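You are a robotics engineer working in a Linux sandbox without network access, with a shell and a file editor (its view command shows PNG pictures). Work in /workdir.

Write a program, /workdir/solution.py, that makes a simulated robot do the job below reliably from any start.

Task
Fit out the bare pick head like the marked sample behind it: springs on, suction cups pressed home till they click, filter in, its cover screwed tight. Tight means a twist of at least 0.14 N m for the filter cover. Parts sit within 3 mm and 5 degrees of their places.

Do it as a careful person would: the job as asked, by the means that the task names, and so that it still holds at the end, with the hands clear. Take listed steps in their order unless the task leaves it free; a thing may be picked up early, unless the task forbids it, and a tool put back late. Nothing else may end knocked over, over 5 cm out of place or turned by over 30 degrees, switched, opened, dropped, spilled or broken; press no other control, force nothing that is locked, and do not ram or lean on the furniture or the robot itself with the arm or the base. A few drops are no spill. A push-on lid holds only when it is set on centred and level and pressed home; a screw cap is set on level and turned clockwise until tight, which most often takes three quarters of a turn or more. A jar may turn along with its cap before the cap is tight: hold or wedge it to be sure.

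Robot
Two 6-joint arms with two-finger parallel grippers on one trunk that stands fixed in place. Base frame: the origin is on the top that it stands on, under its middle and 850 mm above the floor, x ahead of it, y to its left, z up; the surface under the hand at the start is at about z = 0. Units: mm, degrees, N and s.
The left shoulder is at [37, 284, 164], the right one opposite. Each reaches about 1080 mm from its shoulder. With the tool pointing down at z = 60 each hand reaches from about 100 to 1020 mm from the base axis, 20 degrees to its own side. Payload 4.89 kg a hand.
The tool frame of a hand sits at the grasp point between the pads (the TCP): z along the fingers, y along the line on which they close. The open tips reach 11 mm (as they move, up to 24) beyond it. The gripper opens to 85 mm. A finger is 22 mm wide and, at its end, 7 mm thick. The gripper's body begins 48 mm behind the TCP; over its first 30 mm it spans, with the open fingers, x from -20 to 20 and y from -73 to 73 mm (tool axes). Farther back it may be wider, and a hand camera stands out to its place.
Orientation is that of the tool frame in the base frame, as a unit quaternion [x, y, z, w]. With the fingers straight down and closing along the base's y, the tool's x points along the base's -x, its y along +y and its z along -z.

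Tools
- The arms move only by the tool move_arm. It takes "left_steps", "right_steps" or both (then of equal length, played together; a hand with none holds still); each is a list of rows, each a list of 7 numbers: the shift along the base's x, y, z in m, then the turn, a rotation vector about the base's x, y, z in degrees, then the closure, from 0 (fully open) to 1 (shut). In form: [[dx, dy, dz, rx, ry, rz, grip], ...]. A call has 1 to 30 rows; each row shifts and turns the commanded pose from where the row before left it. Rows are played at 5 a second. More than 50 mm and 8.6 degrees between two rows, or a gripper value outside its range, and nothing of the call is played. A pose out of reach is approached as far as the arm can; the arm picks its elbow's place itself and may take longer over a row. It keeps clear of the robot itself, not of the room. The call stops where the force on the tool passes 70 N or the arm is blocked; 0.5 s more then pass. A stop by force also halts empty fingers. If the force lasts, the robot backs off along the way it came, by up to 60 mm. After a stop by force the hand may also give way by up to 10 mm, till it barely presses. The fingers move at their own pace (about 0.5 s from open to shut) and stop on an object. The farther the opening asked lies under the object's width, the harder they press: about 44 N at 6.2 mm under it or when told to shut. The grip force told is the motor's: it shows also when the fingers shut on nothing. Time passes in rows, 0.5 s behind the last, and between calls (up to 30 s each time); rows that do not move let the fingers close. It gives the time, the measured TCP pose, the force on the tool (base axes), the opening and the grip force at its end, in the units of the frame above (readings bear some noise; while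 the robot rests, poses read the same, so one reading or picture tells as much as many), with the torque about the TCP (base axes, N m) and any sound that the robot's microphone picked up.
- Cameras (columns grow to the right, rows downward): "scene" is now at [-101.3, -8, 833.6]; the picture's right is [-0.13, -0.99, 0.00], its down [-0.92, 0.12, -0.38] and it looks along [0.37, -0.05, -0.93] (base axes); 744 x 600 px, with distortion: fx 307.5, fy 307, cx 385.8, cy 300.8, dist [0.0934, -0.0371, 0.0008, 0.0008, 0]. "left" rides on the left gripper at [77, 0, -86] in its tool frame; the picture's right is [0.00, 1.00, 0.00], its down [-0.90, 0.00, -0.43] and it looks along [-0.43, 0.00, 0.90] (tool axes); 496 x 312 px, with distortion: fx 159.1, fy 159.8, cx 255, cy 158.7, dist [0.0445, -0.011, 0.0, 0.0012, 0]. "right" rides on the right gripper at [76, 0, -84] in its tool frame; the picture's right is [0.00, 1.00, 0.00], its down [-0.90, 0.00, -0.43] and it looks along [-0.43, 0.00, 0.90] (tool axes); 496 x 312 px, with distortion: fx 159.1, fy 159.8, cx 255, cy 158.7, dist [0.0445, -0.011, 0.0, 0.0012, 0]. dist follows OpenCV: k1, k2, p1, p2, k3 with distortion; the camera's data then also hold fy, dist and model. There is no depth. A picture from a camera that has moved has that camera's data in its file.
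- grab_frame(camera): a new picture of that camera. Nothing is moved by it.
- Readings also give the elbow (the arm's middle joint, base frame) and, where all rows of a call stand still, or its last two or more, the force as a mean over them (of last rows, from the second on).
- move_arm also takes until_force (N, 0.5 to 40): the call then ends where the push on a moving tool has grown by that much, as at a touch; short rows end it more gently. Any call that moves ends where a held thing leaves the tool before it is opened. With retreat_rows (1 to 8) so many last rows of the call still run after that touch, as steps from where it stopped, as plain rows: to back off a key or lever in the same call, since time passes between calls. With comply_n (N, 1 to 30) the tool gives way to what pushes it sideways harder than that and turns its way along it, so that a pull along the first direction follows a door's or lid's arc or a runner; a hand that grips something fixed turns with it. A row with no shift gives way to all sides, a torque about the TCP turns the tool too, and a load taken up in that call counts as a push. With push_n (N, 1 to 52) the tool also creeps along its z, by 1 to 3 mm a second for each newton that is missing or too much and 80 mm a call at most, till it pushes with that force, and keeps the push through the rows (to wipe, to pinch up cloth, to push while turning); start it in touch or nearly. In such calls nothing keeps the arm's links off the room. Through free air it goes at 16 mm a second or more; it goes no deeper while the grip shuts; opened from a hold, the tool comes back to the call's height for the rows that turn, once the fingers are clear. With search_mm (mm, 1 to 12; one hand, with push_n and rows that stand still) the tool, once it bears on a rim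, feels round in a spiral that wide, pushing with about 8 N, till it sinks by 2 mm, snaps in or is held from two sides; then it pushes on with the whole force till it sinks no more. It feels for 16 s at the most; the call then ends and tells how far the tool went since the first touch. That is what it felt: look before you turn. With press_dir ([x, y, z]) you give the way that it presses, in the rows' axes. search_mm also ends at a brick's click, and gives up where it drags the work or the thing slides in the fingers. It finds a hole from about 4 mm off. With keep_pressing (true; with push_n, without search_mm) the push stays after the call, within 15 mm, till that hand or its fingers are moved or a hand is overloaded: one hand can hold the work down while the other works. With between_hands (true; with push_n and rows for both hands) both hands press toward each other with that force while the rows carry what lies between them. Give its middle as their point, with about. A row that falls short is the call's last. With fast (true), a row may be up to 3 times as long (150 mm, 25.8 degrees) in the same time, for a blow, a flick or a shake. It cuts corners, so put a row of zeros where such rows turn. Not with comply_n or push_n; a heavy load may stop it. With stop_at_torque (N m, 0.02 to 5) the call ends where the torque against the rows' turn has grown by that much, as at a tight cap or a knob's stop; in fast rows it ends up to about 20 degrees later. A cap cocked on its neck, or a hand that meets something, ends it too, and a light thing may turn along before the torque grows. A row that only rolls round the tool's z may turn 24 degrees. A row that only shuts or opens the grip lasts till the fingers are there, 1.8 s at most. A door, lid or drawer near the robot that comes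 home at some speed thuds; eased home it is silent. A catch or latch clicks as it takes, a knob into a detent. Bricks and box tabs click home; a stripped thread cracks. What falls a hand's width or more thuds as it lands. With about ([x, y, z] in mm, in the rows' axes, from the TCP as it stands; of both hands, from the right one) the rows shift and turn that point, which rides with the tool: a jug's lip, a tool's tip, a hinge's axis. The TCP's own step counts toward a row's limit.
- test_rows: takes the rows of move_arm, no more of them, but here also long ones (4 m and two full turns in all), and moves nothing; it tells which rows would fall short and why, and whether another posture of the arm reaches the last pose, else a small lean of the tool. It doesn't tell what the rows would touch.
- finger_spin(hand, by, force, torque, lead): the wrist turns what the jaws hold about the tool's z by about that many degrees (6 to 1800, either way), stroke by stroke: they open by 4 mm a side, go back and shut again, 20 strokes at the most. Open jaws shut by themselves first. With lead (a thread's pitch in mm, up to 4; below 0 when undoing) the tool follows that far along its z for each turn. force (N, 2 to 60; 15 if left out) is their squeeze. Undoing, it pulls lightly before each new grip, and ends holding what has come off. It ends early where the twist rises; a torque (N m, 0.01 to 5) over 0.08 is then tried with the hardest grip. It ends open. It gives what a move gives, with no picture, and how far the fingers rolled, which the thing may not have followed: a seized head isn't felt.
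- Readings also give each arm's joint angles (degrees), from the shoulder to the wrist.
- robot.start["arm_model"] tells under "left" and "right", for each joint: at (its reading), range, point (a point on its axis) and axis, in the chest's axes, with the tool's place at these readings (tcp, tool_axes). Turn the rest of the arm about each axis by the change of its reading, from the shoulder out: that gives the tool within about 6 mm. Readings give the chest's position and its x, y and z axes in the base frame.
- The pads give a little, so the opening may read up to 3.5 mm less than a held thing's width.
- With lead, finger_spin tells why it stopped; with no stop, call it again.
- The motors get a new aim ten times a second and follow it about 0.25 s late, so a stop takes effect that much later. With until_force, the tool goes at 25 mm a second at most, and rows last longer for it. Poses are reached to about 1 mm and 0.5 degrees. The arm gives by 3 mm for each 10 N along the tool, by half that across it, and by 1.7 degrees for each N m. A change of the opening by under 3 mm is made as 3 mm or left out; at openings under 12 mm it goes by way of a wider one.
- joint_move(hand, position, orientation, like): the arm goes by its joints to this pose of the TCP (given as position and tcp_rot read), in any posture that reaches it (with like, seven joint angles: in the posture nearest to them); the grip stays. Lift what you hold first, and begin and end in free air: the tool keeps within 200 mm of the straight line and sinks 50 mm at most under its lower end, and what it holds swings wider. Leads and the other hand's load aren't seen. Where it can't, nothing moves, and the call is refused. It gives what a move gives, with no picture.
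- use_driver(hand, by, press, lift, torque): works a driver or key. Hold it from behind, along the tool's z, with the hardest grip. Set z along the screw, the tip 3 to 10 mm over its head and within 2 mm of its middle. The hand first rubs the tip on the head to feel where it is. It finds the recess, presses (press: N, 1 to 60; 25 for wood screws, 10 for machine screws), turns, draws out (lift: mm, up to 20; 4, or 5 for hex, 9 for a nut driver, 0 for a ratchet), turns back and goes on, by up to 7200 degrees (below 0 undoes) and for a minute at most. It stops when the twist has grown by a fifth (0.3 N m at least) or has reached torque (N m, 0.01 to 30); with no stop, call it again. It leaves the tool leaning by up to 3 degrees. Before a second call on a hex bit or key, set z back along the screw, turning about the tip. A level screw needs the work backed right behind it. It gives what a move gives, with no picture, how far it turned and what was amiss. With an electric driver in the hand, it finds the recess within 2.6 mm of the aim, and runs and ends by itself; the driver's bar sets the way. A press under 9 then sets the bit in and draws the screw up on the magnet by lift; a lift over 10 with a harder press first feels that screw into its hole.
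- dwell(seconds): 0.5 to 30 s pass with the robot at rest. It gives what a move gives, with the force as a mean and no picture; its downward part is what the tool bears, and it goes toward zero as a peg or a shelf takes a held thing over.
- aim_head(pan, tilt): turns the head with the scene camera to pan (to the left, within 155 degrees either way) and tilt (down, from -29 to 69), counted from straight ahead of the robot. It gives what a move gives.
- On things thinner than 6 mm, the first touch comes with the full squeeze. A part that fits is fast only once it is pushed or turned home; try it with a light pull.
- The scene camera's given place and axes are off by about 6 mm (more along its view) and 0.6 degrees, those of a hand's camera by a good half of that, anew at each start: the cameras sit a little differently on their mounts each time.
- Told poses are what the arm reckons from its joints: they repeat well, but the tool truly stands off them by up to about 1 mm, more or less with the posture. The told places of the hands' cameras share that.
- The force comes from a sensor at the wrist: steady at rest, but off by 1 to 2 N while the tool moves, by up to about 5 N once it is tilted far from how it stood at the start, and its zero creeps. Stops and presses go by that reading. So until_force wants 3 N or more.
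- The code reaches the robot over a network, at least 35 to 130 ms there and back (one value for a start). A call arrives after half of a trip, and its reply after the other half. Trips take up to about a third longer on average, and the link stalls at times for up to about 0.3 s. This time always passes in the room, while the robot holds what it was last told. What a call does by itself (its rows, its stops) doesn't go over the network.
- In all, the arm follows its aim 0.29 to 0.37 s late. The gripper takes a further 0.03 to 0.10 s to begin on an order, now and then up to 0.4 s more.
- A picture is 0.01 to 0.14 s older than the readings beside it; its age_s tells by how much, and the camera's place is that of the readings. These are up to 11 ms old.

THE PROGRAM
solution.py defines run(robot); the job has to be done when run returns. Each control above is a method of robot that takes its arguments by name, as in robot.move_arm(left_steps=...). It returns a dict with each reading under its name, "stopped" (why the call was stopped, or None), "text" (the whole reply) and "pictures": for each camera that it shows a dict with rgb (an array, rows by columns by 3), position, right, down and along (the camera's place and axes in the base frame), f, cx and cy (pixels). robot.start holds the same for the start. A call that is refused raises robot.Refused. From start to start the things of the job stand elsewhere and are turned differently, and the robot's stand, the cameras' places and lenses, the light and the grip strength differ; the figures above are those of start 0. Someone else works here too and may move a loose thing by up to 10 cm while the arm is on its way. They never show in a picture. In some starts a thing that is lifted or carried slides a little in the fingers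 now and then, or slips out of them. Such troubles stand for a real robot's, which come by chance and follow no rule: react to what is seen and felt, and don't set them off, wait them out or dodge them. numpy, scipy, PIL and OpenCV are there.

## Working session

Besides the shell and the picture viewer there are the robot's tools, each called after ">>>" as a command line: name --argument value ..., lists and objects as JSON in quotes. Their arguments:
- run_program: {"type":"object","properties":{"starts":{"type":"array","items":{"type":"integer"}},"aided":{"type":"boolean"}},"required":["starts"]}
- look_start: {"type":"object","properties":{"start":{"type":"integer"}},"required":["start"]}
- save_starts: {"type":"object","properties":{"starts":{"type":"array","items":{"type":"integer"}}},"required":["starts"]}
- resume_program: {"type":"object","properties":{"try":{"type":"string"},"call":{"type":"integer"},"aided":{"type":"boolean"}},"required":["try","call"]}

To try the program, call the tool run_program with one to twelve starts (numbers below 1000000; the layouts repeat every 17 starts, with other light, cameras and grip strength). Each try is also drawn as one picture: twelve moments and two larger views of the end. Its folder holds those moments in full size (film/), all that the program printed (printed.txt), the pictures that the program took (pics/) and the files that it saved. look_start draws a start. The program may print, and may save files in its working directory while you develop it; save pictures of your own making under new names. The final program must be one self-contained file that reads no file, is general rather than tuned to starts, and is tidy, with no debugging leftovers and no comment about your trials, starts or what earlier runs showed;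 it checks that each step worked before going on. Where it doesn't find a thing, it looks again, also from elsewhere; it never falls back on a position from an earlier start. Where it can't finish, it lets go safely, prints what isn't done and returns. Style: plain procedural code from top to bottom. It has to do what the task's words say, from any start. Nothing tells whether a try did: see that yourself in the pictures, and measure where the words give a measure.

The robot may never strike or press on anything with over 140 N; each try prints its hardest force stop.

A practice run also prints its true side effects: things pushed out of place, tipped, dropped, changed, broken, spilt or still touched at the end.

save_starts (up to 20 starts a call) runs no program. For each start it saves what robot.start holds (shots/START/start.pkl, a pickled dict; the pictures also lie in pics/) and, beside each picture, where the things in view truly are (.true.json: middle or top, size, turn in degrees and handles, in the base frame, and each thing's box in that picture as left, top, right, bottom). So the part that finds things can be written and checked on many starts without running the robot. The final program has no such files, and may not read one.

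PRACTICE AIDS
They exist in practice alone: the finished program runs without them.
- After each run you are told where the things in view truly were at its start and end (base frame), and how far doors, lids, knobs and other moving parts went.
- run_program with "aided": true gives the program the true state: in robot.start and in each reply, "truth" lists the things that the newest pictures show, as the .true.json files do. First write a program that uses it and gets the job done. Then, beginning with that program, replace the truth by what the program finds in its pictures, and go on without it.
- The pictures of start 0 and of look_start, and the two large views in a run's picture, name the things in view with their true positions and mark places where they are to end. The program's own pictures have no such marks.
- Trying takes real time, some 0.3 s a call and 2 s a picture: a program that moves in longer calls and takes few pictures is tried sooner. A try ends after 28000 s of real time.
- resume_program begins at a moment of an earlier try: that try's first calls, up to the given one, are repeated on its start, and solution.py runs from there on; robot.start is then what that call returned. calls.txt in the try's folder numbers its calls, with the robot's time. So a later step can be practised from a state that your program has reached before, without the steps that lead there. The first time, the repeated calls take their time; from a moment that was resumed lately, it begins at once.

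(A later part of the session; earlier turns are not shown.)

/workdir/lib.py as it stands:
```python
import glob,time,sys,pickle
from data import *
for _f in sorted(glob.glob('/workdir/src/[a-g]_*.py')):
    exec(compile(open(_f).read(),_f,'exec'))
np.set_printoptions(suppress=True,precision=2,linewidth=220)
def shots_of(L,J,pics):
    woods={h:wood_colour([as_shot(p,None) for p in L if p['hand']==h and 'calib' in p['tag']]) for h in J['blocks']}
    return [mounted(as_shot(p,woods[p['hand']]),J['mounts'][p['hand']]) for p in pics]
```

```bash
cd /workdir; cat src/g_job.py
```

```text
# ---------------------------------------------------------------- getting to know the bench

def work_with(job, hand):
    """Make this the working hand, with the other one out of its way."""
    park(job, other(hand))
    job.active = hand


def locate_head(job):
    """Look along the bench until the bare head is seen, and lay the map out round it."""
    for x, y in itertools.product((230.0, 330.0), (80.0, 280.0, -120.0, 480.0, -320.0)):
        hand = "left" if y > 0.0 else "right"
        work_with(job, hand)
        axes = tool_axes(-20.0 * SIDE[hand])
        if travel(job, hand, (np.array([x, y, 330.0]) - axes @ CAMERA, axes), FULL_OPENING):
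            job.head = find_head(look(job, hand))
            if job.head is not None:
                job.grid = level_grid(job.head[:2] - [400.0, 640.0], job.head[:2] + [360.0, 640.0], CELL, BOARD_TOP)
                job.tall, job.lasting = np.zeros(job.grid.shape[:2]), np.ones(job.grid.shape[:2], bool)
                return
    raise Mishap("the bare pick head is nowhere to be seen")


def calibrate(job, hand):
    """Find how the hand's camera really sits, from pictures of the block taken with the hand turned many ways."""
    work_with(job, hand)
    goals, shots, turns = [], [], []
    for turn, along, height in ((-125, 0, 84), (-80, -25, 84), (-40, 30, 84), (0, -55, 84), (0, 0, 132),
                                (0, 55, 84), (40, -30, 84), (80, 25, 84), (125, 0, 84)):
        goal = on_head(job.head, along, 0.0, height), tool_axes(wrap(2.0 * job.head[3] - 180.0) / 2.0 + turn)
        if body_gap(job, hand, *goal, FULL_OPENING) > 0.0:
            goals.append((turn, goal))
    for turn, goal in goals if len(goals) >= 5 else ():
        if travel(job, hand, goal, FULL_OPENING, LOW_TRAVEL_HEIGHT):
            shots.append(look(job, hand))
            turns.append(turn)
    if len(shots) >= 4 and np.ptp(turns) >= 75:
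        head, mount, share = fit_head(shots, job.head, [10, 10, 0, 5, 0.5, 0.5], [4, 4, 6, 0.5, 0.5, 0.5],
                                      (12, 6, 3, 1.5, 1.5))
        if share > 0.7:
            job.mounts[hand], job.woods[hand], job.blocks[hand], job.head = mount, wood_colour(shots), head, head


def survey(job, attempt):
    """Picture the bench round the head from above and map it; later attempts look farther and from other places."""
    rows = [(110.0, 286.0, 400.0), (290.0, 286.0, 400.0), (440.0, 330.0, 240.0)]
    if attempt > 1:
        rows = [(40.0 + 30.0 * (attempt % 2), 286.0, 480.0), (200.0, 286.0, 480.0), (350.0, 286.0, 480.0), rows[2]]
    middle = job.head[1] + (0.0, 0.0, 0.0, 50.0, -50.0)[attempt % 5]
    views = [np.array([x, middle + y, height]) for x, height, half in rows for y in np.arange(-half, half + 1.0, 160.0)]
    shots = []
    for hand in sorted(job.blocks, key=lambda each: each != job.active):
        work_with(job, hand)
        for view in sorted(views, key=lambda each: SIDE[hand] * each[1]):
            if (view[1] > 0.0) == (hand == "left") or len(job.blocks) == 1:
                with contextlib.suppress(Mishap):
                    shots.append(look_down_on(job, hand, view, [(view[2], 0.0), (view[2], 25.0)], FULL_OPENING, 0.0))
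    shots = [shot for shot in shots if shot is not None]
    if not shots:
        raise Mishap("the bench cannot be surveyed")
    map_bench(job, shots)


def get_bearings(job):
    """Find the head, calibrate the hands' cameras on it and map the bench."""
    for attempt in range(3):
        try:
            locate_head(job)
            for hand in (job.active, other(job.active)):
                if hand not in job.blocks:
                    calibrate(job, hand)
            survey(job, attempt)
            return
        except (Mishap, job.robot.Refused) as mishap:
            print(f"{mishap}; trying again")
    raise Mishap("the head and the bench could not be made out")


def forget(job, spot):
    job.spots = [each for each in job.spots if each is not spot]


def make_out(job, shot, spot):
    """Note which part the picture shows at the spot; tells whether anything is there."""
    spot.part = find_standing(job, shot, spot.place, 7.0)
    if spot.part is None:
        same = min(spots_near(job, shot, spot.place), key=lambda each: distance(each.place, spot.place), default=None)
        if same is None or distance(same.place, spot.place) > 14.0:
            return False
        spot.place, spot.cells, spot.blue = same.place, same.cells, same.blue
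        upright = find_standing(job, shot, spot.place, 14.0)
        spot.part = upright if upright and (upright.kind == "cup") == spot.blue else find_lying(job, shot, spot)
    spot.kind = spot.part.kind if spot.part else "other"
    if spot.part:
        spot.place, spot.cells = spot.part.middle * [1, 1, 0], job.grid[covered_by(spot.part, job.grid, 1.0)]
        job.spots = [each for each in job.spots if each is spot or not covered_by(spot.part, each.place, 0.0)]
        job.tall[covered_by(spot.part, job.grid, 7.0)] = 0.0
    return True


def inspect(job, hand, spot):
    """Look at a spot from straight above and note what is there and near it; tells whether the hand got that view."""
    stances = [(190.0, 0.0), (165.0, 25.0), (200.0, 25.0), (165.0, 42.0), (215.0, 0.0), (240.0, 25.0)]
    for _ in range(3):
        shot = look_down_on(job, hand, spot.place, stances, 30.0)
        if shot is None:
            return False
        if not make_out(job, shot, spot):
            forget(job, spot)
            break
        if distance(spot.place, shot.origin) < 3.0:
            break
    job.spots += [each for each in spots_near(job, shot, spot.place)
                  if all(distance(each.place, old.place) > 12.0 for old in job.spots)]
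    return True


def likeliest_spot(job, name, passed):
    """The spot most likely to hold a part of this kind, or None."""
    def doubt(spot):
        area = max(len(spot.cells) * CELL ** 2, 120.0)
        usual = {"spring": 210.0, "cup": 430.0, "filter": 330.0, "cover": 900.0}[name]
        return (abs(np.log(area / usual)) + 2.0 * (spot.blue != (name == "cup")) - 3.0 * (spot.kind == name)
                + (0.7 if name == "spring" else -0.7) * (not on_board(job, spot.place, 4.0)))
    return min((spot for spot in job.spots if spot.kind in (None, name) and not any(spot is each for each in passed)),
               key=doubt, default=None)


# ---------------------------------------------------------------- handling the parts

def gripped(job, hand):
    """Whether the fingers' opening fits the part that they should be holding."""
    kind = KINDS[job.held.kind]
    return kind.shut + 1.5 < job.reading[hand + "_grip_width"] < kind.width + 3.0


def check_grip(job, hand):
    if not gripped(job, hand):
        raise Mishap(f"the {job.held.kind} is not in the fingers")


def let_go(job, hand):
    """Open the fingers and draw them up off the part."""
    opening = KINDS[job.held.kind].wide
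    set_fingers(job, hand, opening)
    job.held = None
    shift(job, hand, 12.0 * UP, opening, 4.0)
    shift(job, hand, 48.0 * UP, opening)


def pick(job, hand, spot, options):
    """Take the part at the spot by the first of the grasps that the arm can reach; tells whether there was one."""
    part = spot.part
    for _, (place, axes), held in options[:40]:
        kind = KINDS[held.kind]
        lowest = (hand_points(kind.wide) @ axes[2]).min()
        hover = place * [1, 1, 0] + max(place[2] + 45.0, 55.0 - lowest) * UP
        if travel(job, hand, (hover, axes), kind.wide, then=[(place, axes)]):
            break
    else:
        return False
    forget(job, spot)
    if not still_there(job, look(job, hand), part):
        raise Mishap(f"the {part.kind} is no longer where it was")
    settle(job, hand, hover, kind.wide, 0.6)
    touched = shift(job, hand, place - hover, kind.wide, 3.0, until_force=5.0)
    if not touched and pose(job, hand)[0][2] > place[2] + 2.0:
        shift(job, hand, place - pose(job, hand)[0], kind.wide, 3.0, until_force=5.0)
    if pose(job, hand)[0][2] > place[2] + 3.0:
        shift(job, hand, hover - pose(job, hand)[0], kind.wide, 10.0)
        raise Mishap(f"the fingers met something on the way to the {part.kind}")
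    set_fingers(job, hand, kind.shut)
    job.held = SimpleNamespace(kind=held.kind, middle=in_hand(part, *pose(job, hand)).middle, lean=held.lean)
    check_grip(job, hand)
    shift(job, hand, 14.0 * UP, kind.shut, 5.0)
    shift(job, hand, hover - pose(job, hand)[0], kind.shut)
    check_grip(job, hand)
    return True


def carry(job, hand, options, rise):
    """Bring the held part over the first of the poses that the arm can reach, and give that pose's place."""
    for _, (place, axes) in options[:40]:
        if travel(job, hand, (place + rise * UP, axes), KINDS[job.held.kind].shut, then=[(place, axes)]):
            check_grip(job, hand)
            return place
    raise Mishap(f"the {job.held.kind} cannot be brought to its place")


def expect(job, name, place):
    """Note that a part of this kind has been left at about this place."""
    cells = job.grid[distance(job.grid, place) < KINDS[name].length / 2]
    job.spots.append(new_spot(place, cells, name == "cup", name))


def put_down(job, hand):
    """Put the held part at a free place on the bench."""
    held, kind = job.held, KINDS[job.held.kind]
    place = carry(job, hand, settings_on_bench(job, hand, held), 14.0)
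    shift(job, hand, place - 7.0 * UP - pose(job, hand)[0], kind.shut, 1.5, until_force=3.5)
    check_grip(job, hand)
    expect(job, held.kind.removesuffix(ENDWISE), pose(job, hand)[0] + pose(job, hand)[1] @ held.middle)
    let_go(job, hand)


def draw_out(job, hand, spot):
    """Draw a part that is too hemmed in to be taken towards the open; tells whether the hand could get at it."""
    work_with(job, hand)
    way, options = drags(job, hand, spot)
    for _, (place, axes) in options[:20]:
        if travel(job, hand, (place + 50.0 * UP, axes), 0.0, then=[(place, axes), (place + way, axes)]):
            settle(job, hand, place + 45.0 * UP, 0.0, 0.6)
            shift(job, hand, -48.0 * UP, 0.0, 2.0, until_force=3.5)
            shift(job, hand, way, 0.0, 1.0, push_n=4.0, press_dir=[0.0, 0.0, -1.0])
            shift(job, hand, 50.0 * UP, 0.0, 5.0)
            forget(job, spot)
            expect(job, spot.kind, spot.place + 0.6 * way)
            return True
    return False


def regroup(job):
    """After a mishap: bring the working hand to free air over the head, and put down what it still holds."""
    hand = job.active
    if job.held and not gripped(job, hand):
        let_go(job, hand)
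    opening = KINDS[job.held.kind].shut if job.held else job.reading[hand + "_grip_width"]
    withdraw(job, hand, job.head[:3] * [1, 1, 0] + TRAVEL_HEIGHT * UP, bearing(job.head[:3] - job.bases[hand]), opening)
    if job.held:
        put_down(job, hand)


def nearest_hands(job, spot):
    return sorted(job.blocks, key=lambda hand: distance(spot.place, job.bases[hand]))


def fetch(job, name, station):
    """Find a part of this kind and take it so that it can go on its station, turning or moving it first if need be."""
    passed, moves = [], 0
    while moves < 7:
        spot = likeliest_spot(job, name, passed)
        if spot is None:
            hemmed_in = [each for each in job.spots if each.part and each.kind == name and not support(job, each.place)]
            if not any(draw_out(job, hand, each) for each in hemmed_in for hand in nearest_hands(job, each)):
                raise Mishap(f"no {name} is to be seen within reach")
            moves += 1
            continue
        passed.append(spot)
        for hand in nearest_hands(job, spot):
            work_with(job, hand)
            if not inspect(job, hand, spot):
                continue
            if spot.part is None or spot.part.kind != name:
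                break
            if pick(job, hand, spot, grasps_to_fit(job, hand, spot, station)):
                return
            if pick(job, hand, spot, grasps_to_move(job, hand, spot)):
                put_down(job, hand)
                moves += 1
                break
    raise Mishap(f"the {name} cannot be stood upright")


# ---------------------------------------------------------------- fitting the parts

def sight_head(job, hand):
    """The block as this hand sees it from where it is."""
    head, _, share = fit_head([look(job, hand)], job.blocks[hand], [1.5, 1.5, 0, 0.5, 0, 0], np.zeros(6), (3, 1.5, 1.5))
    return head if share > 0.5 else job.blocks[hand]


def press(job, hand, opening, forces, **options):
    """Press straight down, with each force in turn until something has clicked."""
    for force in forces:
        play(job, hand, [[0.0] * 6 + [closure(opening)]] * 10, push_n=force, press_dir=[0.0, 0.0, -1.0], **options)
        if job.clicked:
            return


def mount(job, hand, station):
    """Lower the held part over its pin; while it comes down on the pin's end, feel round and try ever farther off."""
    held, kind = job.held, KINDS[job.held.kind]
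    seat, way = seat_of(job.head, held.kind, station), kind.meets - kind.home
    carry(job, hand, settings(job, hand, held, seat, 0.0, room_heights(job, None, station)), way + 10.0)
    axes = pose(job, hand)[1]
    home = seat_of(sight_head(job, hand), held.kind, station) - axes @ held.middle
    offsets = [radius * heading(yaw_and_tilt(axes)[0] + 360.0 * step / count)
               for radius, count in ((0.0, 1), (1.6, 4), (3.6, 8)) for step in range(count)]
    pin_end, above = way, way + 8.0
    for offset in offsets:
        settle(job, hand, home + offset + above * UP, kind.shut)
        shift(job, hand, -(above + 6.0) * UP, kind.shut, 1.5, until_force=4.0)
        if kind.snug and not job.clicked and pose(job, hand)[0][2] - home[2] > 4.0:
            press(job, hand, kind.shut, (9.0,), search_mm=4.0)
        check_grip(job, hand)
        height = pose(job, hand)[0][2] - home[2]
        if height < pin_end - way / 2 or job.clicked:
            if held.kind == "cup":
                press(job, hand, kind.shut, (15.0, 19.0))
            let_go(job, hand)
            return
        pin_end = max(pin_end, height)
        above = pin_end + 4.0
        shift(job, hand, (above - height) * UP, kind.shut, 4.0)
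    raise Mishap(f"the {held.kind} does not go on")


def is_on(job, hand, name, station):
    """Whether a part of this kind is seen on the station, where the bare head shows red or brass."""
    kind = KINDS[name]
    top = seat_of(job.blocks[hand], name, station) + (-10.0 if name == "cover" else kind.length / 2) * UP
    shot = look_down_on(job, hand, top, [(215.0, 0.0), (200.0, 25.0), (250.0, 25.0), (200.0, 42.0)], 30.0)
    if shot is None:
        raise Mishap("the head cannot be seen from above")
    warmth = shot.rgb[..., 0] - shot.rgb[..., 2]
    bare = on_head(job.blocks[hand], station - 26.0 * np.sign(station), np.linspace(-16.0, 16.0, 17))
    ring = np.median(ring_values(shot, warmth, top, [3.5 if name == "cup" else kind.width / 2 - 1.3]))
    return ring < {"cup": -0.2, "cover": 0.75}.get(name, 0.55) * np.median(sample(warmth, project(shot, bare)))


def reach_over(job, hand, middle, opening, station, turns=(0.0,)):
    """Bring the upright hand's finger tips 12 mm over a station's part, free to go down to a place and turn there."""
    points, room, options = hand_points(opening), room_heights(job, None, station), []
    place = middle + tip_reach(opening) * UP
    for yaw in np.arange(0.0, 360.0, 15.0):
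        poses = [(place, tool_axes(yaw + turn)) for turn in turns]
        options.append((max(pose_cost(job, hand, *each, opening, room, points) for each in poses), poses))
    for _, poses in cheapest_first(options)[:12]:
        if travel(job, hand, (place + 32.0 * UP, poses[0][1]), opening, 125.0, then=poses):
            return place
    raise Mishap("the hand cannot get at the head")


def touch_top(job, hand, name, station):
    """Feel for the top of a part on the head with shut fingers; tells how far it stands over its home."""
    top = seat_of(job.blocks[hand], name, station) + KINDS[name].length / 2 * UP
    place = reach_over(job, hand, top, 0.0, station)
    settle(job, hand, place + 16.0 * UP, 0.0, 0.6)
    shift(job, hand, -22.0 * UP, 0.0, 1.0, until_force=3.5)
    return pose(job, hand)[0][2] - place[2]


def press_cup(job, hand, station):
    """Press a cup that sits loose on its spindle home with the finger tips."""
    touch_top(job, hand, "cup", station)
    press(job, hand, 0.0, (20.0, 30.0))
    shift(job, hand, 50.0 * UP, 0.0)
    if not job.clicked:
        raise Mishap("the cup does not click")


def screw_cover(job, hand):
    """Spin the cover down its thread and tighten it; a cover that does not get home is taken off again."""
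    kind = KINDS["cover"]
    grip = seat_of(job.blocks[hand], "cover", BOSS) + (kind.length / 2 - 18.0) * UP
    place = reach_over(job, hand, grip, kind.wide, BOSS, (0.0, -25.0, -50.0, -65.0))
    place += (seat_of(sight_head(job, hand), "cover", BOSS) - grip) * [1, 1, 0]
    settle(job, hand, place + 25.0 * UP, kind.wide)
    shift(job, hand, -25.0 * UP, kind.wide, 3.0, until_force=5.0)
    for _ in range(3):
        note(job, job.robot.finger_spin(hand=hand, by=600.0, force=20.0, torque=0.2, lead=THREAD_PITCH))
        if "twist" in (job.reading["stopped"] or ""):
            break
    set_fingers(job, hand, kind.wide - 6.0)
    idle = job.reading[hand + "_moment"][2]
    set_fingers(job, hand, 0.0)
    for _ in range(30):
        play(job, hand, [[0.0] * 5 + [-0.9, 1.0]])
        twist = job.reading[hand + "_moment"][2] - idle
        if twist > TIGHT:
            break
    job.held = SimpleNamespace(kind="cover", middle=(tip_reach(kind.width) + 1.0) * UP, lean=0.0)
    let_go(job, hand)
    proud = touch_top(job, hand, "cover", BOSS) + COVER_TRAVEL
    shift(job, hand, 30.0 * UP, 0.0)
    if twist > TIGHT and proud < 2.4:
        return
    place = reach_over(job, hand, grip, kind.wide, BOSS, (0.0, 25.0, 50.0))
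    shift(job, hand, place - pose(job, hand)[0], kind.wide, 3.0, until_force=5.0)
    for _ in range(2):
        note(job, job.robot.finger_spin(hand=hand, by=-750.0, force=20.0, lead=-THREAD_PITCH))
        if job.reading[hand + "_grip_width"] < kind.width + 1.5:
            break
    set_fingers(job, hand, kind.shut)
    job.held = SimpleNamespace(kind="cover", middle=(tip_reach(kind.width) + 1.0) * UP, lean=0.0)
    shift(job, hand, 40.0 * UP, kind.shut, 3.0)
    raise Mishap("the cover does not screw down tight")


def fit(job, name, station):
    """Fit one part. After a mishap: put down what is held, look at the head and the bench again, and start over."""
    job.clicked = False
    for attempt in range(8):
        try:
            if attempt > 0:
                regroup(job)
            if attempt == 0 or not is_on(job, job.active, name, station):
                if attempt > 0:
                    survey(job, attempt)
                job.clicked = False
                fetch(job, name, station)
                mount(job, job.active, station)
                if not is_on(job, job.active, name, station):
                    raise Mishap(f"the {name} is not on the head")
            if name == "cup" and not job.clicked:
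                press_cup(job, job.active, station)
            if name == "cover":
                screw_cover(job, job.active)
            return
        except (Mishap, job.robot.Refused) as mishap:
            print(f"{mishap}; trying again")
    raise Mishap(f"the {name} could not be fitted")


def clear_away(job):
    """Let go of whatever is held, on the bench if that can be reached, and take both hands clear."""
    if job.held:
        with contextlib.suppress(Mishap, job.robot.Refused):
            regroup(job)
    if job.held:
        shift(job, job.active, -pose(job, job.active)[0][2] * UP, KINDS[job.held.kind].shut, 3.0, until_force=3.5)
        let_go(job, job.active)
    for hand in (job.active, other(job.active)):
        with contextlib.suppress(Mishap, job.robot.Refused):
            park(job, hand)


def run(robot):
    """Fit the parts in the task's order, say what could not be done, and leave the hands clear."""
    job = SimpleNamespace(robot=robot, reading=robot.start, active="left", held=None, clicked=False, board=None,
                          spots=[], blocks={}, woods={}, mounts={hand: np.zeros(6) for hand in HANDS},
                          bases={hand: np.add(robot.start["arm_model"][hand]["point"][0], robot.start["chest position"])
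                                 for hand in HANDS})
    to_do = [*itertools.product(("spring", "cup"), SPINDLES), ("filter", BOSS), ("cover", BOSS)]
    try:
        get_bearings(job)
        while to_do:
            fit(job, *to_do[0])
            to_do.pop(0)
    except (Mishap, robot.Refused) as reason:
        print(f"Stopped: {reason}. Not fitted: {', '.join(name for name, _ in to_do)}.")
    clear_away(job)
```

```bash
cd /workdir; cat t_q.py; cat t_b.py; cat b.sh; cat src/z_dev.py; cat drop_test.py; ls runs | tail -30
```

```text
# t_q.py run ... : all surveys of a run in turn, spots against the truth
from lib import *
NG=int(sys.argv[1])
for d in sys.argv[2:]:
    L,J=pickle.load(open(d+'/log.pkl','rb'))
    job=SimpleNamespace(**J); job.grid=level_grid(job.head[:2] - [400.0, 640.0], job.head[:2] + [360.0, 640.0], CELL, BOARD_TOP); job.board=None
    job.tall=np.zeros(job.grid.shape[:2]); job.lasting=np.ones(job.grid.shape[:2],bool)
    groups=[]; last=False
    for p in L:
        s=p['tag'].endswith('survey')
        if s and not last: groups.append([])
        if s: groups[-1].append(p)
        last=s
    for sv in groups[:NG]:
        map_bench(job,shots_of(L,J,sv))
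        T={(t['name'],*t['centre']) for p in sv for t in p['truth'] if t['name'].startswith(('spindle','suction','filter')) and t['centre'][2]<35}
        miss=[t for t in T if all(distance(s.place,np.array(t[1:]))>12 for s in job.spots)]
        extra=[(int(s.place[0]), int(s.place[1]), len(s.cells) * 4) for s in job.spots if len(s.cells) and all(distance(s.place,np.array(t[1:]))>12 for t in T)]
        print(d[5:],sv[0]['n'],len(sv),'miss',miss,'extra',extra,flush=True)
# t_b.py run:first-last ... : height map and mosaic of the survey between those calls
from lib import *
ims=[]
for a in sys.argv[1:]:
    d,_,r=a.partition(':'); n0,n1=map(int,(r or '0-125').split('-'))
    L,J=pickle.load(open('runs/'+d+'/log.pkl','rb'))
    job=SimpleNamespace(**J); job.grid=level_grid(job.head[:2] - [400.0, 640.0], job.head[:2] + [360.0, 640.0], CELL, BOARD_TOP); job.board=None; job.lasting=np.ones(job.grid.shape[:2],bool)
    sv=[p for p in L if p['tag'].endswith('survey') and n0<=p['n']<=n1]
    shots=shots_of(L,J,sv)
    t=time.time(); map_bench(job,shots); print(len(shots),'%.1f'%(time.time()-t),job.board,[(int(s.place[0]), int(s.place[1]), len(s.cells) * 4) for s in job.spots])
    h=room_heights(job)[0]
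    im=cv2.applyColorMap(np.uint8(np.clip(h*2.7,0,255)),cv2.COLORMAP_JET)[::-1,::-1]
    rgb=np.zeros(job.grid.shape); best=np.full(job.grid.shape[:2],1e9)
    for sh in shots:
        px=project(sh,job.grid); dd=np.where(in_view(sh,px),distance(job.grid,sh.origin),1e9); m=dd<best; best[m]=dd[m]; rgb[m]=sample(sh.rgb,px)[m]
    ims.append(np.hstack([im,np.uint8(np.clip(rgb,0,1)*255)[::-1,::-1,::-1]]))
cv2.imwrite('view/a.png',np.vstack(ims))
#!/bin/sh
python brief.py $1 | grep -v "inspect .* None" | grep -v "^   [0-9]* . [a-z]* ([-0-9,]*) up 1 tilt [-0-9]* w [0-9.]* | \[[0-9, ]*\] | on True" | grep -v "^   SPIN\|   survey\|^    | on False" | cut -c1-250 | awk '/fetch RAISED/{c++; if(c>2) next} /==/{c=0} {print}'


# ================= dev wrapper
import pickle, time, traceback
np.set_printoptions(suppress=True, precision=1, linewidth=220)
LOG, NOTES, STACK, STOPS, TW = [], [], [], [], []
def say(*a): NOTES.append(' '.join(str(x) for x in a))
SHORT = {'spindle spring': 'spr', 'suction cup': 'cup', 'filter cartridge': 'fil', 'filter cover': 'cov'}
class Spy:
    def __init__(s, r): s.r = r; s.n = 0; s.last = r.start
    def __getattr__(s, name):
        f = getattr(s.r, name)
        if name in ('start', 'Refused'): return f
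        def call(**k):
            r = f(**k); s.n += 1
            if name == 'grab_frame':
                h = k['camera']; p = dict(r['pictures'][h])
                p.update(hand=h, tag='/'.join(STACK), n=s.n, truth=[t for t in r.get('truth', []) if t['name'] in SHORT or 'head' in t['name'] or 'board' in t['name']],
                         tool=(np.array(s.last[h + '_position']), Rotation.from_quat(s.last[h + '_tcp_rot']).as_matrix()), width=s.last[h + '_grip_width'], held=JOB[0].held)
                LOG.append(p)
                if p['held']:
                    for t in p['truth']:
                        loc = (np.array(t['centre']) - p['tool'][0]) @ p['tool'][1]
                        if t['name'] in SHORT and np.linalg.norm(loc) < 45: say('     #', s.n, 'true in hand', SHORT[t['name']], loc, 'tilt', t.get('tilt'), 'model', p['held'].middle if p['held'] else None)
            elif name != 'test_rows':
                s.last = r
                if 'mount' in STACK and ('until_force' in k or 'push_n' in k): STOPS.append(round(r[JOB[0].active + '_position'][2]))
                if STACK[-1:] == ['screw_cover'] and name == 'move_arm' and len(k[JOB[0].active + '_steps']) == 1: TW.append(round(r[JOB[0].active + '_moment'][2], 2))
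                extra = [l for l in r['text'].splitlines() if l.startswith('heard')]
                if name == 'finger_spin': say('SPIN', r['stopped'], [l for l in r['text'].splitlines() if not l.startswith(('left', 'right', 'chest', 'head', 't:'))])
                if extra or (r['stopped'] and 'until_force' not in k): say('     #', s.n, STACK[-1:], name, (r['stopped'] or '').split('; the comm')[0], extra, [l for l in r['text'].splitlines() if 'first touch' in l])
            return r
        return call
JOB = [None]
def brief(x):
    if isinstance(x, SimpleNamespace): return '<' + ' '.join(brief(v) for k, v in vars(x).items() if k in ('kind', 'middle', 'axis', 'lean', 'part')) + '>'
    if isinstance(x, (list, tuple)): return '(' + ' '.join(brief(v) for v in x[:2]) + ')' if len(x) < 3 else '[%d]' % len(x)
    if isinstance(x, np.ndarray) and x.shape == (3, 3): return 'yaw %.0f tilt %.0f' % yaw_and_tilt(x)
    if isinstance(x, float): return '%.1f' % x
    return str(x)
def traced(name, show=True):
    f = globals()[name]
    def g(job, *a, **k):
        JOB[0] = job; STACK.append(name)
        if name == 'mount': del STOPS[:]
        n0 = job.robot.n
        try: r = f(job, *a, **k)
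        except Exception as e:
            if not getattr(e, 'said', 0): say(' ' * len(STACK), '#', job.robot.n, name, 'RAISED', repr(e), STOPS if name == 'mount' else ''); e.said = 1
            raise
        finally: STACK.pop()
        h = job.active; extra = ''
        if name == 'pick' and r: extra = '%s w %.1f F %.0f %s' % (brief(job.held), job.reading[h + '_grip_width'], job.reading[h + '_finger_force'], brief(pose(job, h)[1]))
        if name == 'inspect': extra = brief(a[1].part) + ' at ' + str(a[1].place[:2]); a = a[:1]
        if name == 'carry': extra = brief(pose(job, h)[1])
        if name == 'mount': extra = 'stops %s' % STOPS
        if name == 'calibrate': extra = '%s %s' % (job.mounts[h], job.head)
        if name == 'survey': extra = 'board %s spots %s' % (brief(job.board), [(int(s.place[0]), int(s.place[1]), len(s.cells) * 4) for s in job.spots])
        if name == 'screw_cover': extra = 'twists %s' % TW; del TW[:]
        if name == 'is_on': extra = 'dev ' 
        if show: say(' ' * len(STACK), '#%d-%d t%.0f' % (n0, job.robot.n, job.reading['t']), name, ' '.join(brief(x) for x in a if not isinstance(x, list))[:70], '->', brief(r), extra)
        return r
    globals()[name] = g
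for _n in ('calibrate', 'survey', 'inspect', 'pick', 'carry', 'mount', 'press_cup', 'screw_cover', 'put_down', 'draw_out', 'is_on', 'touch_top'):
    if _n in globals(): traced(_n)
for _n in ('sight_head', 'locate_head', 'fetch'): traced(_n, False)
_run = run
def run(robot):
    spy = Spy(robot)
    try: _run(spy)
    except Exception: say(traceback.format_exc()); print('CRASH', traceback.format_exc()[-600:])
    job = JOB[0]
    pickle.dump((LOG, {k: v for k, v in vars(job).items() if k not in ('robot', 'reading', 'grid')}), open('log.pkl', 'wb'))
    open('notes.txt', 'w').write('\n'.join(NOTES) + '\n')

_carry = carry
DROPS = {}
def carry(job, hand, options, rise):
    if not DROPS:
        DROPS['rng'] = np.random.default_rng(int(abs(job.robot.start['pictures']['left']['rgb'].astype(int).sum())) % 100000)
        DROPS['left'] = ['spring', 'spring', 'cup', 'cup', 'filter', 'cover']
    rng = DROPS['rng']
    if 'mount' in STACK and job.held.kind in DROPS['left'] and rng.random() < 0.7:
        DROPS['left'].remove(job.held.kind)
        kind = KINDS[job.held.kind]
        for _, (place, axes) in options[:12]:
            poses = route(job, hand, pose(job, hand), (place + rise * UP, axes))
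            if passable(job, hand, poses, kind.shut):
                rows = rows_through(pose(job, hand), poses, kind.shut)[:30]
                k = int(len(rows) * rng.uniform(0.05, 0.85))
                rows = rows[:k] + [r[:6] + [closure(kind.width + 8)] for r in rows[k:k + 4]]
                play(job, hand, rows)
                say('DROP', job.held.kind, 'at', poses[k][0])
                job.robot.dwell(seconds=1.0); set_fingers(job, hand, kind.shut)
                raise Mishap('dropped')
    return _carry(job, hand, options, rise)
050_start90
051_start90
052_start90
052_start92
052_start94
052_start95
052_start96
052_start97
053_start100
053_start98
053_start99
054_start17
054_start18
054_start19
054_start21
054_start22
054_start31
054_start32
054_start34
055_start22
055_start35
055_start36
055_start37
055_start38
055_start40
055_start41
055_start43
055_start45
055_start46
056_start45
```

```bash
cd /workdir; cat src/c_camera.py src/e_parts.py src/f_plan.py
```

```text
# ---------------------------------------------------------------- the cameras

def as_shot(picture, wood):
    """A picture with its camera's data and the colour that plywood has in that camera."""
    return SimpleNamespace(wood=wood, rgb=picture["rgb"].astype(np.float32) / 255.0,
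                           origin=np.array(picture["position"], float),
                           axes=np.array([picture["right"], picture["down"], picture["along"]], float),
                           focus=np.array([picture["f"], picture["fy"]]),
                           middle=np.array([picture["cx"], picture["cy"]]), lens=picture["dist"])


def mounted(shot, mount):
    """The shot with its camera's place corrected by a shift and a turn in the camera's own axes."""
    turn = Rotation.from_rotvec(mount[3:], degrees=True).as_matrix()
    return SimpleNamespace(**{**vars(shot), "origin": shot.origin + mount[:3] @ shot.axes, "axes": turn.T @ shot.axes})


def look(job, hand):
    return mounted(as_shot(job.robot.grab_frame(camera=hand)["pictures"][hand], job.woods.get(hand)), job.mounts[hand])


def project(shot, points):
    """The pixels at which the points show in the picture."""
    local = (np.asarray(points, float) - shot.origin) @ shot.axes.T
    depth = np.maximum(local[..., 2], 0.45 * np.hypot(local[..., 0], local[..., 1]) + 1e-6)
    x, y = local[..., 0] / depth, local[..., 1] / depth
    k1, k2, p1, p2, k3 = shot.lens
    rr = x * x + y * y
    bulge = 1.0 + rr * (k1 + rr * (k2 + rr * k3))
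    return shot.middle + shot.focus * np.stack([x * bulge + 2 * p1 * x * y + p2 * (rr + 2 * x * x),
                                                y * bulge + p1 * (rr + 2 * y * y) + 2 * p2 * x * y], axis=-1)


def in_view(shot, pixels):
    """Which pixels lie in the picture and are not hidden by the fingers."""
    aside, below = np.abs(pixels[..., 0] - shot.middle[0]), pixels[..., 1] - shot.middle[1]
    return (aside < 232) & (pixels[..., 1] > 3) & (below < np.where(aside < 45, 4, np.where(aside < 125, 22, 60)))


def sample(image, pixels):
    count = pixels.size // 2
    table = np.resize(np.clip(pixels, -9.0, 999.0).astype(np.float32), (count // 256 + 1, 256, 2))
    values = cv2.remap(np.float32(image), table, None, cv2.INTER_CUBIC, borderMode=cv2.BORDER_REPLICATE)
    return values.reshape(-1, *image.shape[2:])[:count].reshape(pixels.shape[:-1] + image.shape[2:])


def level_grid(low, high, step, height):
    x, y = np.meshgrid(np.arange(low[0], high[0] + 1e-6, step), np.arange(low[1], high[1] + 1e-6, step), indexing="ij")
    return np.stack([x, y, np.full_like(x, height)], axis=-1)


def redness(rgb):
    return (rgb[..., 0] - rgb[..., 1]) / (rgb[..., 0] + 0.08)


def blueness(rgb):
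    return (rgb[..., 2] - rgb[..., 0]) / (rgb[..., 2] + 0.08)


# ---------------------------------------------------------------- the pick head

def on_head(head, along, across=0.0, height=0.0):
    """A point by its distance from the block's middle towards the spindles, to their left, and over its top."""
    return (head[:3] + np.multiply.outer(along, heading(head[3])) + np.multiply.outer(across, heading(head[3] + 90.0))
            + np.multiply.outer(height, UP))


def find_head(shot):
    """The red block that has a brass boss and no cups: its top's middle, heading, length and width, or None."""
    grid = level_grid(shot.origin - 450.0, shot.origin + 450.0, 2.0, BLOCK_TOP)
    pixels = project(shot, grid)
    rgb, seen = sample(shot.rgb, pixels), in_view(shot, pixels)
    red = ndimage.binary_closing((redness(rgb) > 0.45) & seen, np.ones((5, 5)))
    labels = ndimage.label(red)[0]
    for label in np.flatnonzero(np.bincount(labels.ravel())[1:] > 1200) + 1:
        patch = labels == label
        middle, sides, angle = cv2.minAreaRect(grid[patch][:, :2].astype(np.float32))
        head = np.array([*middle, BLOCK_TOP, angle + 90.0 * (sides[1] > sides[0]), BLOCK_LENGTH, BLOCK_WIDTH])
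        around = ndimage.binary_dilation(patch, iterations=3)
        if (abs(max(sides) - BLOCK_LENGTH) > 16.0 or abs(min(sides) - BLOCK_WIDTH) > 16.0 or not seen[around].all()
                or (blueness(rgb[ndimage.binary_dilation(patch, iterations=12)]) > 0.4).sum() > 60):
            continue
        ends = [sample(shot.rgb, project(shot, on_head(head, way * BOSS + np.linspace(-9, 9, 7), 0.0, 5.0)))
                for way in (1, -1)]
        brass = [np.mean(end[:, 1] - end[:, 2]) for end in ends]
        if max(brass) - min(brass) > 0.05:
            head[3] += 180.0 * (brass[1] > brass[0])
            return head
    return None


def outline(head):
    """Points round the block's top, and the outward direction at each."""
    lengthwise, crosswise = np.linspace(-0.47, 0.47, 40) * head[4], np.linspace(-0.36, 0.36, 12) * head[5]
    points = [on_head(head, lengthwise, way * head[5] / 2) for way in (1, -1)]
    points += [on_head(head, way * head[4] / 2, crosswise) for way in (1, -1)]
    outward = [np.tile(heading(head[3] + turn), (len(side), 1)) for turn, side in zip((90, -90, 0, 180), points)]
    return np.vstack(points), np.vstack(outward)


def trace_outline(shot, head, reach):
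    """Where the red top ends in the picture, within `reach` pixels of where it is thought to."""
    points, outward = outline(head)
    pixels = project(shot, points)
    across = (project(shot, points + np.cross(outward, UP)) - pixels)[:, ::-1] * [1, -1]
    across *= np.sign(((project(shot, points + outward) - pixels) * across).sum(1))[:, None]
    across /= np.linalg.norm(across, axis=1)[:, None]
    steps = np.arange(-reach - 0.75, reach + 0.8, 0.25)
    profile = sample(shot.rgb[..., 0] - shot.rgb[..., 1], pixels[:, None] + steps[:, None] * across[:, None])
    fall, rows = profile[:, :-6] - profile[:, 6:], np.arange(len(points))
    best = np.clip(fall.argmax(1), 1, fall.shape[1] - 2)
    before, peak, after = (fall[rows, best + k] for k in (-1, 0, 1))
    offset = steps[best + 3] + 0.125 * np.clip((before - after) / np.minimum(before - 2 * peak + after, -1e-6), -2, 2)
    side_hidden = ((shot.origin - points) * outward).sum(1) < 3.0
    usable = side_hidden & in_view(shot, pixels) & (peak > 0.3 * np.percentile(peak, 75)) & (peak > 0.02)
    return pixels + offset[:, None] * across, across, usable


def softened(misses, scale):
    """Misses shrunk so that stray ones have little say in a least squares fit."""
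    return np.sign(misses) * scale * np.sqrt(np.log1p((misses / scale) ** 2))


def fit_head(shots, head, doubt, mount_doubt, reaches):
    """Fit the block and a correction of the camera's mount to the outline; also tells the share of it that fits."""
    prior, spread = np.r_[head, np.zeros(6)], np.r_[doubt, mount_doubt]
    free = spread > 0
    values = prior.copy()

    def misses(change, traces):
        values[free] = prior[free] + change * spread[free]
        points = outline(values[:6])[0]
        return np.concatenate([((project(mounted(shot, values[6:]), points) - edge) * across).sum(1)[usable]
                               for shot, (edge, across, usable) in zip(shots, traces)])

    change = np.zeros(free.sum())
    for reach in reaches:
        traces = [trace_outline(mounted(shot, values[6:]), values[:6], reach) for shot in shots]
        change = least_squares(lambda each: np.r_[softened(misses(each, traces), 0.2 * reach), 0.3 * each], change).x
        left = misses(change, traces)
    return values[:6], values[6:], (np.abs(left) < 0.6).sum() / max(len(left), 25 * len(shots))


# ---------------------------------------------------------------- the parts

def ring_values(shot, image, centres, radii):
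    """Picture values on level circles round the centres: centres by radii by directions."""
    turn = np.radians(np.arange(0.0, 360.0, 12.0))
    circles = np.multiply.outer(radii, np.stack([np.cos(turn), np.sin(turn), 0.0 * turn], axis=-1))
    return sample(image, project(shot, np.asarray(centres)[..., None, None, :] + circles))


def best_round(shot, image, place, height, pattern, reach):
    """The centre near `place` round which the picture is most like a pattern of (radius, value), and how like."""
    radii = np.linspace(pattern[0][0], pattern[-1][0], 10)
    wanted = np.interp(radii, *np.transpose(pattern))[:, None]
    wanted = (wanted - wanted.mean()) / wanted.std()
    for span, step in ((reach, 0.8), (0.8, 0.1)):
        centres = level_grid(place[:2] - span, place[:2] + span, step, height).reshape(-1, 3)
        values = ring_values(shot, image, centres, radii)
        likeness = (values * wanted).mean((1, 2)) / (values.std((1, 2)) + 0.004)
        place = centres[likeness.argmax()]
    return place, likeness.max()


def support(job, place):
    """The height of what a part at this place rests on."""
    return BOARD_TOP * float(on_board(job, place, 1.0))


def standing(job, name, place, way_up=1.0):
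    middle = place * [1, 1, 0] + (support(job, place) + KINDS[name].length / 2) * UP
    return SimpleNamespace(kind=name, middle=middle, axis=way_up * UP)


def find_standing(job, shot, place, reach):
    """The part that stands near the place, upright or upside down, told by the rings it shows from above; or None."""
    grey, blue, floor = shot.rgb.mean(-1), blueness(shot.rgb), support(job, place)
    centre, likeness = best_round(shot, blue, place, floor + 21.0, [(5, 1), (7.5, 1), (10, 0), (12, 0)], reach)
    if likeness > 0.86 and ring_values(shot, blue, centre, [6.0]).mean() > 0.4:
        hole, ring = np.median(ring_values(shot, grey, centre, [1.5, 6.0]), axis=-1)
        return standing(job, "cup", centre, 1.0 if hole > 0.8 * ring else -1.0)
    centre, likeness = best_round(shot, grey, place, floor + 28.0,
                                  [(3, 0), (3.6, 0.1), (5.4, 1), (6, 1), (6.4, 0.85)], reach)
    hole, ring, rim, beside = np.median(ring_values(shot, grey, centre, [2.0, 5.7, 7.5, 10.7]), axis=-1)
    strange = np.median(ring_values(shot, strangeness(tones(shot)), centre, [5.7]))
    if likeness > 0.68 and hole < 0.65 * ring and strange > 1.0:
        return standing(job, "filter" if rim > 0.85 * ring and rim > 1.22 * beside else "spring", centre)
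    collar = [(13.9, 0.6), (14.7, 0.5), (16.3, 0), (18, 0.6), (19.4, 1)]
    (low, upright), (high, upside_down) = (best_round(shot, grey, place, floor + height, collar, reach)
                                           for height in (13.0, 36.0))
    if max(upright, upside_down) < 0.55:
        return None
    return standing(job, "cover", low) if upright > upside_down else standing(job, "cover", high, -1.0)


def find_lying(job, shot, spot):
    """The part that lies on its side at the spot, or None."""
    tone, strange = tones(shot), standing_out(job, shot) / 2.0
    for name in ("cup",) if spot.blue else ("cover", "filter", "spring"):
        kind = KINDS[name]
        grid = level_grid(spot.place[:2] - 42.0, spot.place[:2] + 42.0, 0.7, support(job, spot.place) + kind.width / 2)
        image = np.clip(sample(blueness(shot.rgb) / 0.6 if spot.blue else strange, project(shot, grid)), 0.0, 1.0)
        image[under_head(job, grid, 1.0) | (job.tall[cells_of(job, grid)] > 0.0)] = 0.0
        middle, angle, contrast = best_outline(image, grid, kind.profile, 3.0, distance(grid, spot.place) < 10.0)
        inside = within(grid, middle, angle, 0.8 * kind.length, 0.6 * kind.width)
        light, cool, _ = sample(tone, project(shot, grid[inside])).T
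        ahead = (grid[inside] - middle) @ heading(angle)
        if name == "cover" and light[ahead < -10.0].mean() > light[ahead > 10.0].mean():
            angle += 180.0
        looks_right = {"cover": np.percentile(light, 10) < -0.7 and image[inside].mean() > 0.7,
                       "filter": light.mean() > 0.02 and light.std() < 0.13}.get(name, True)
        if contrast > 0.4 and cool.mean() > 0.0 and looks_right:
            return SimpleNamespace(kind=name, middle=middle, axis=heading(angle))
    return None


def covered_by(part, points, margin):
    """Which points lie under or over the part."""
    kind = KINDS[part.kind]
    if abs(part.axis[2]) > 0.5:
        return distance(points, part.middle) < kind.width / 2 + margin
    return within(points, part.middle, bearing(part.axis), kind.length + 2 * margin, kind.width + 2 * margin)


def still_there(job, shot, part):
    """Whether the picture shows something where the part was seen."""
    line = part.middle + np.multiply.outer(np.linspace(-0.3, 0.3, 7) * KINDS[part.kind].length, part.axis)
    return (sample(standing_out(job, shot), project(shot, line)) > 1.0).mean() > 0.4


# ---------------------------------------------------------------- choosing poses

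@functools.cache
def hand_points(opening):
    """Points all over the hand, in the tool frame."""
    points = []
    for (low, high), step in zip(hand_boxes(opening), (3.5, 5.0, 6.0, 10.0, 14.0, 10.0)):
        sides = [np.linspace(start, end, int((end - start) / step) + 2) for start, end in zip(low, high)]
        box = np.stack(np.meshgrid(*sides), axis=-1).reshape(-1, 3)
        points.append(box[((box == low) | (box == high)).any(1)])
    return np.vstack(points + [each * [1, -1, 1] for each in points])


def pose_cost(job, hand, place, axes, opening, room, points):
    """How much a pose crowds the things on the bench and the robot itself; infinite where it would touch them."""
    arm = posture(job, hand, place, axes)
    if arm is None or min(arm.wrist[2], arm.bend[2]) < 110.0:
        return np.inf
    placed = place + points @ axes.T
    cells, clear = cells_of(job, placed), placed[:, 2] - np.where(points[:, 2] < -10.0, 6.0, 0.5)
    cost = sum(weight for heights, weight in zip(room, (np.inf, 30.0, 10.0, 4.0)) if (clear < heights[cells]).any())
    if np.isinf(cost):
        return cost
    gap, (yaw, tilt) = body_gap(job, hand, place, axes, opening), yaw_and_tilt(axes)
    return np.inf if gap < -5.0 else cost + max(22.0 - gap, 0.0) + abs(wrap(yaw - arm.swing)) / 25.0 + 0.8 * abs(tilt)


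def cheapest_first(options):
    return sorted((option for option in options if np.isfinite(option[0])), key=lambda option: option[0])


def look_down_on(job, hand, place, stances, opening, yaw=None):
    """A picture from straight over a place, with the first (camera height, tilt) that the arm can take; or None."""
    points, room = hand_points(opening), room_heights(job)
    yaw = yaw_and_tilt(pose(job, hand)[1])[0] if yaw is None else yaw
    for height, tilt in stances:
        options = []
        for turn in np.arange(-180.0, 180.0, 20.0):
            axes = tool_axes(yaw + turn, tilt)
            goal = place * [1, 1, 0] + height * UP - axes @ (CAMERA + job.mounts[hand][:3] @ CAMERA_AXES)
            options.append((pose_cost(job, hand, goal, axes, opening, room, points) + abs(turn) / 10.0, (goal, axes)))
        if any(travel(job, hand, goal, opening) for _, goal in cheapest_first(options)[:3]):
            return look(job, hand)
    return None


def grasp_place(part, axes, floor):
    """Where the tool's centre goes for the pads to hold the part well and still clear the floor."""
    kind = KINDS[part.kind]
    tip = tip_reach(kind.width)
    pad = level_grid([-11.0, tip - 30.0], [11.0, tip], 1.0, 0.0).reshape(-1, 3)[:, [0, 2, 1]] @ axes.T
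    if abs(part.axis[2]) > 0.5:
        place = part.middle + (kind.length / 2 - kind.hold) * UP - (tip - 8.0) * axes[:, 2]
        return place + max(floor + 3.0 - place[2] - pad[:, 2].min(), 0.0) * UP
    height = max(floor + 1.5, part.middle[2] - 9.0) - pad[:, 2].min()
    touching = pad[np.abs(pad[:, 2] + height - part.middle[2]) < 1.0].mean(0)
    beyond = (pad[(pad[:, 2] + height < part.middle[2] + 22.0)] - touching) @ -part.axis
    ahead = np.clip(beyond.max() + 3.0 - kind.length / 2, 0.12 * kind.length, 0.25 * kind.length)
    return (part.middle + ahead * part.axis - touching) * [1, 1, 0] + height * UP


def in_hand(part, place, axes):
    """The part as the closed fingers hold it: its middle in the tool frame, and its lean against the tool."""
    yaw, tilt = yaw_and_tilt(axes)
    lean = np.degrees(np.arctan2(part.axis @ heading(yaw), part.axis[2]))
    return SimpleNamespace(kind=part.kind, middle=(part.middle - place) @ axes * [1, 0, 1], lean=wrap(lean - tilt))


def grasps(job, hand, part, room, aside=0.0, higher=0.0, yaws=range(0, 360, 15)):
    """Ways to take the part, with the pads set so much aside and higher than is best, as (cost, pose, held part)."""
    kind, tilts, options = KINDS[part.kind], (0, 12, -12, 22, -22, 32, -32, 45, 55, 62), []
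    closed, lying = hand_points(kind.width), abs(part.axis[2]) < 0.5
    points = np.vstack([hand_points(kind.wide), closed[closed[:, 2] > 5.0]])
    if lying:
        yaws, tilts = bearing(part.axis) + np.array([0.0, 180.0]), range(-40, 71, 5)
    for axis in (part.axis, -part.axis) if lying and kind.either_way else (part.axis,):
        turned = SimpleNamespace(kind=part.kind, middle=part.middle, axis=axis)
        for yaw, tilt in itertools.product(yaws, tilts):
            axes = tool_axes(yaw, tilt)
            place = grasp_place(turned, axes, support(job, part.middle)) + aside * heading(yaw) + higher * UP
            cost = pose_cost(job, hand, place, axes, kind.wide, room, points) + 4.0 * (abs(aside) + higher)
            options.append((cost, (place, axes), in_hand(turned, place, axes)))
    return cheapest_first(options)


def settings(job, hand, held, middle, lean, room):
    """Poses that bring the held part's middle to a place with the given lean, as (cost, pose)."""
    tilt, opening, options = wrap(lean - held.lean), KINDS[held.kind].wide, []
    points = hand_points(opening)
    for yaw in np.arange(0.0, 360.0, 15.0) if -56.0 < tilt < 71.0 else ():
        axes = tool_axes(yaw, tilt)
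        place = middle - axes @ held.middle
        options.append((pose_cost(job, hand, place, axes, opening, room, points), (place, axes)))
    return cheapest_first(options)


def seat_of(head, name, station):
    """Where the middle of a part is when it is home on its station."""
    return on_head(head, station, 0.0, KINDS[name].home + KINDS[name].length / 2)


def grasps_to_fit(job, hand, spot, station):
    """The grasps from which the part at the spot can go straight onto its station."""
    part, room, costs, options = spot.part, room_heights(job, spot, station), {}, []
    if part.axis[2] < 0.5 and not KINDS[part.kind].either_way:
        return []
    for cost, grasp, held in grasps(job, hand, part, room_heights(job, spot)):
        key = round(held.lean), *np.round(held.middle)
        if key not in costs:
            ways = settings(job, hand, held, seat_of(job.head, part.kind, station), 0.0, room)
            costs[key] = ways[0][0] if ways else np.inf
        options.append((cost + costs[key], grasp, held))
    return cheapest_first(options)


def leans_on_bench(held):
    """How the held part can be put on the bench, upright if possible, as (cost, lean, height of its middle)."""
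    kind, options = KINDS[held.kind], []
    for lean in (0.0, 90.0, -90.0, 180.0):
        tilt, rest = wrap(lean - held.lean), (kind.width if abs(lean) == 90.0 else kind.length) / 2
        if -41.0 < tilt < 66.0:
            height = max(rest, 1.0 - ((hand_points(kind.wide) - held.middle) @ tool_axes(0.0, tilt)[2]).min())
            options.append((1.4 * abs(lean) + 0.8 * abs(tilt) + 20.0 * max(height - rest - 5.0, 0.0), lean, height))
    return cheapest_first(options)


def grasps_to_move(job, hand, spot):
    """The grasps for putting the part at the spot elsewhere, those first that turn it nearest to upright."""
    part, room, across, by_ends = spot.part, room_heights(job, spot), [], []
    lying, endwise = abs(part.axis[2]) < 0.5, SimpleNamespace(kind=part.kind + ENDWISE, middle=part.middle, axis=UP)
    for aside, higher in itertools.product((0.0, 5.0, -5.0, 9.0, -9.0), (0.0, 6.5)):
        if lying:
            by_ends += grasps(job, hand, endwise, room, aside, higher, bearing(part.axis) + np.array([90.0, -90.0]))
        if not (lying and higher):
            for cost, grasp, held in grasps(job, hand, part, room, aside, higher):
                across += [(cost + best[0], grasp, held) for best in leans_on_bench(held)[:1]]
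    return cheapest_first(across)[:30] + cheapest_first(by_ends)


def drags(job, hand, spot):
    """The way from the part at the spot towards the open, and poses that set the shut finger tips on its top."""
    part, room, points, options = spot.part, room_heights(job, spot), hand_points(0.0), []
    clearance = ndimage.distance_transform_edt(room[0] == 0.0)
    way = max((20.0 * heading(turn) for turn in range(0, 360, 15)),
              key=lambda each: clearance[cells_of(job, part.middle + each)])
    for along, yaw, tilt in itertools.product((0.0, 0.35, -0.35), range(0, 360, 15), (0, 15, -15, 30, -30)):
        top = (part.middle + along * KINDS[part.kind].length * part.axis) * [1, 1, 0] + 2.0 * part.middle[2] * UP
        axes = tool_axes(yaw, tilt)
        place = top + 0.1 * way - tip_reach(0.0) * axes[:, 2]
        cost = max(pose_cost(job, hand, each, axes, 0.0, room, points) for each in (place, place + way))
        options.append((cost + abs(axes[:, 1] @ way) + 20.0 * abs(along), (place, axes)))
    return way, cheapest_first(options)


def free_places(job, hand, room):
    """A few roomy places on the bench, near the head and well within the hand's reach."""
    clearance = ndimage.distance_transform_edt(room[0] == 0.0) * CELL
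    merit = (np.minimum(clearance, 70.0) - 0.1 * distance(job.grid, job.head[:3])
             - 0.4 * np.maximum(np.abs(distance(job.grid, job.bases[hand]) - 430.0) - 130.0, 0.0))
    places = []
    for _ in range(6):
        places.append(job.grid[np.unravel_index(np.where(clearance > 30.0, merit, -np.inf).argmax(), merit.shape)])
        clearance[distance(job.grid, places[-1]) < 60.0] = 0.0
    return [place * [1, 1, 0] for place in places]


def settings_on_bench(job, hand, held):
    """Poses that put the held part down at a free place where it is easy to take again, as (cost, pose)."""
    kind, room = KINDS[held.kind], room_heights(job)
    points, places = hand_points(kind.wide), free_places(job, hand, room)
    for _, lean, height in leans_on_bench(held):
        options = []
        for rank, place in enumerate(places):
            for cost, (goal, axes) in settings(job, hand, held, place + height * UP, lean, room):
                if abs(lean) == 90.0:
                    yaw = yaw_and_tilt(axes)[0] + 90.0 - lean
                    part = SimpleNamespace(kind=held.kind, middle=place + kind.width / 2 * UP, axis=heading(yaw))
                    retakes = [pose_cost(job, hand, grasp_place(part, again, 0.0), again, kind.wide, room, points)
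                               for again in (tool_axes(yaw, 55.0), tool_axes(yaw + 180.0, -35.0))]
                    cost += min(120.0, *retakes)
                options.append((cost + 4.0 * rank, (goal, axes)))
        if cheapest_first(options):
            return cheapest_first(options)
    return []
```

```bash
cd /workdir; python t_b.py 055_start35:831-876; grep -n "survey" runs/055_start40/notes.txt | cut -c1-400 | head -3; python t_q.py 1 runs/055_start40 runs/055_start35 runs/055_start36 runs/055_start37
```

```text
14 9.0 (array([299.96, 289.3 ,   8.  ]), np.float64(96.0)) [(371, -113, 888), (304, 244, 0), (299, 289, 0), (295, 334, 0)]
3: #55-99 t102 survey 0 -> None board ([127.3 258.2   8. ] 124.0) spots [(102, -153, 376), (138, 3, 400), (197, -272, 344), (172, 212, 156), (185, -261, 68), (262, -214, 968), (311, 3, 308), (152, 220, 0), (127, 258, 0), (102, 295, 0)]
9: #123-167 t181 survey 1 -> None board ([127.3 258.2   8. ] 124.0) spots [(102, -153, 372), (138, 3, 400), (197, -271, 356), (185, -261, 68), (262, -214, 992), (291, 56, 232), (311, 3, 308), (152, 220, 0), (127, 258, 0), (102, 295, 0)]
23: #232-276 t318 survey 1 -> None board ([127.3 258.2   8. ] 124.0) spots [(102, -153, 384), (138, 3, 404), (197, -271, 352), (133, 94, 328), (185, -261, 68), (262, -214, 976), (288, 53, 316), (311, 3, 296), (152, 220, 0), (127, 258, 0), (102, 295, 0)]
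055_start40 58 14 miss [('spindle spring', 138.0, 228.0, 23.0)] extra []
055_start35 61 14 miss [] extra []
055_start36 62 14 miss [] extra []
055_start37 62 14 miss [] extra []
```

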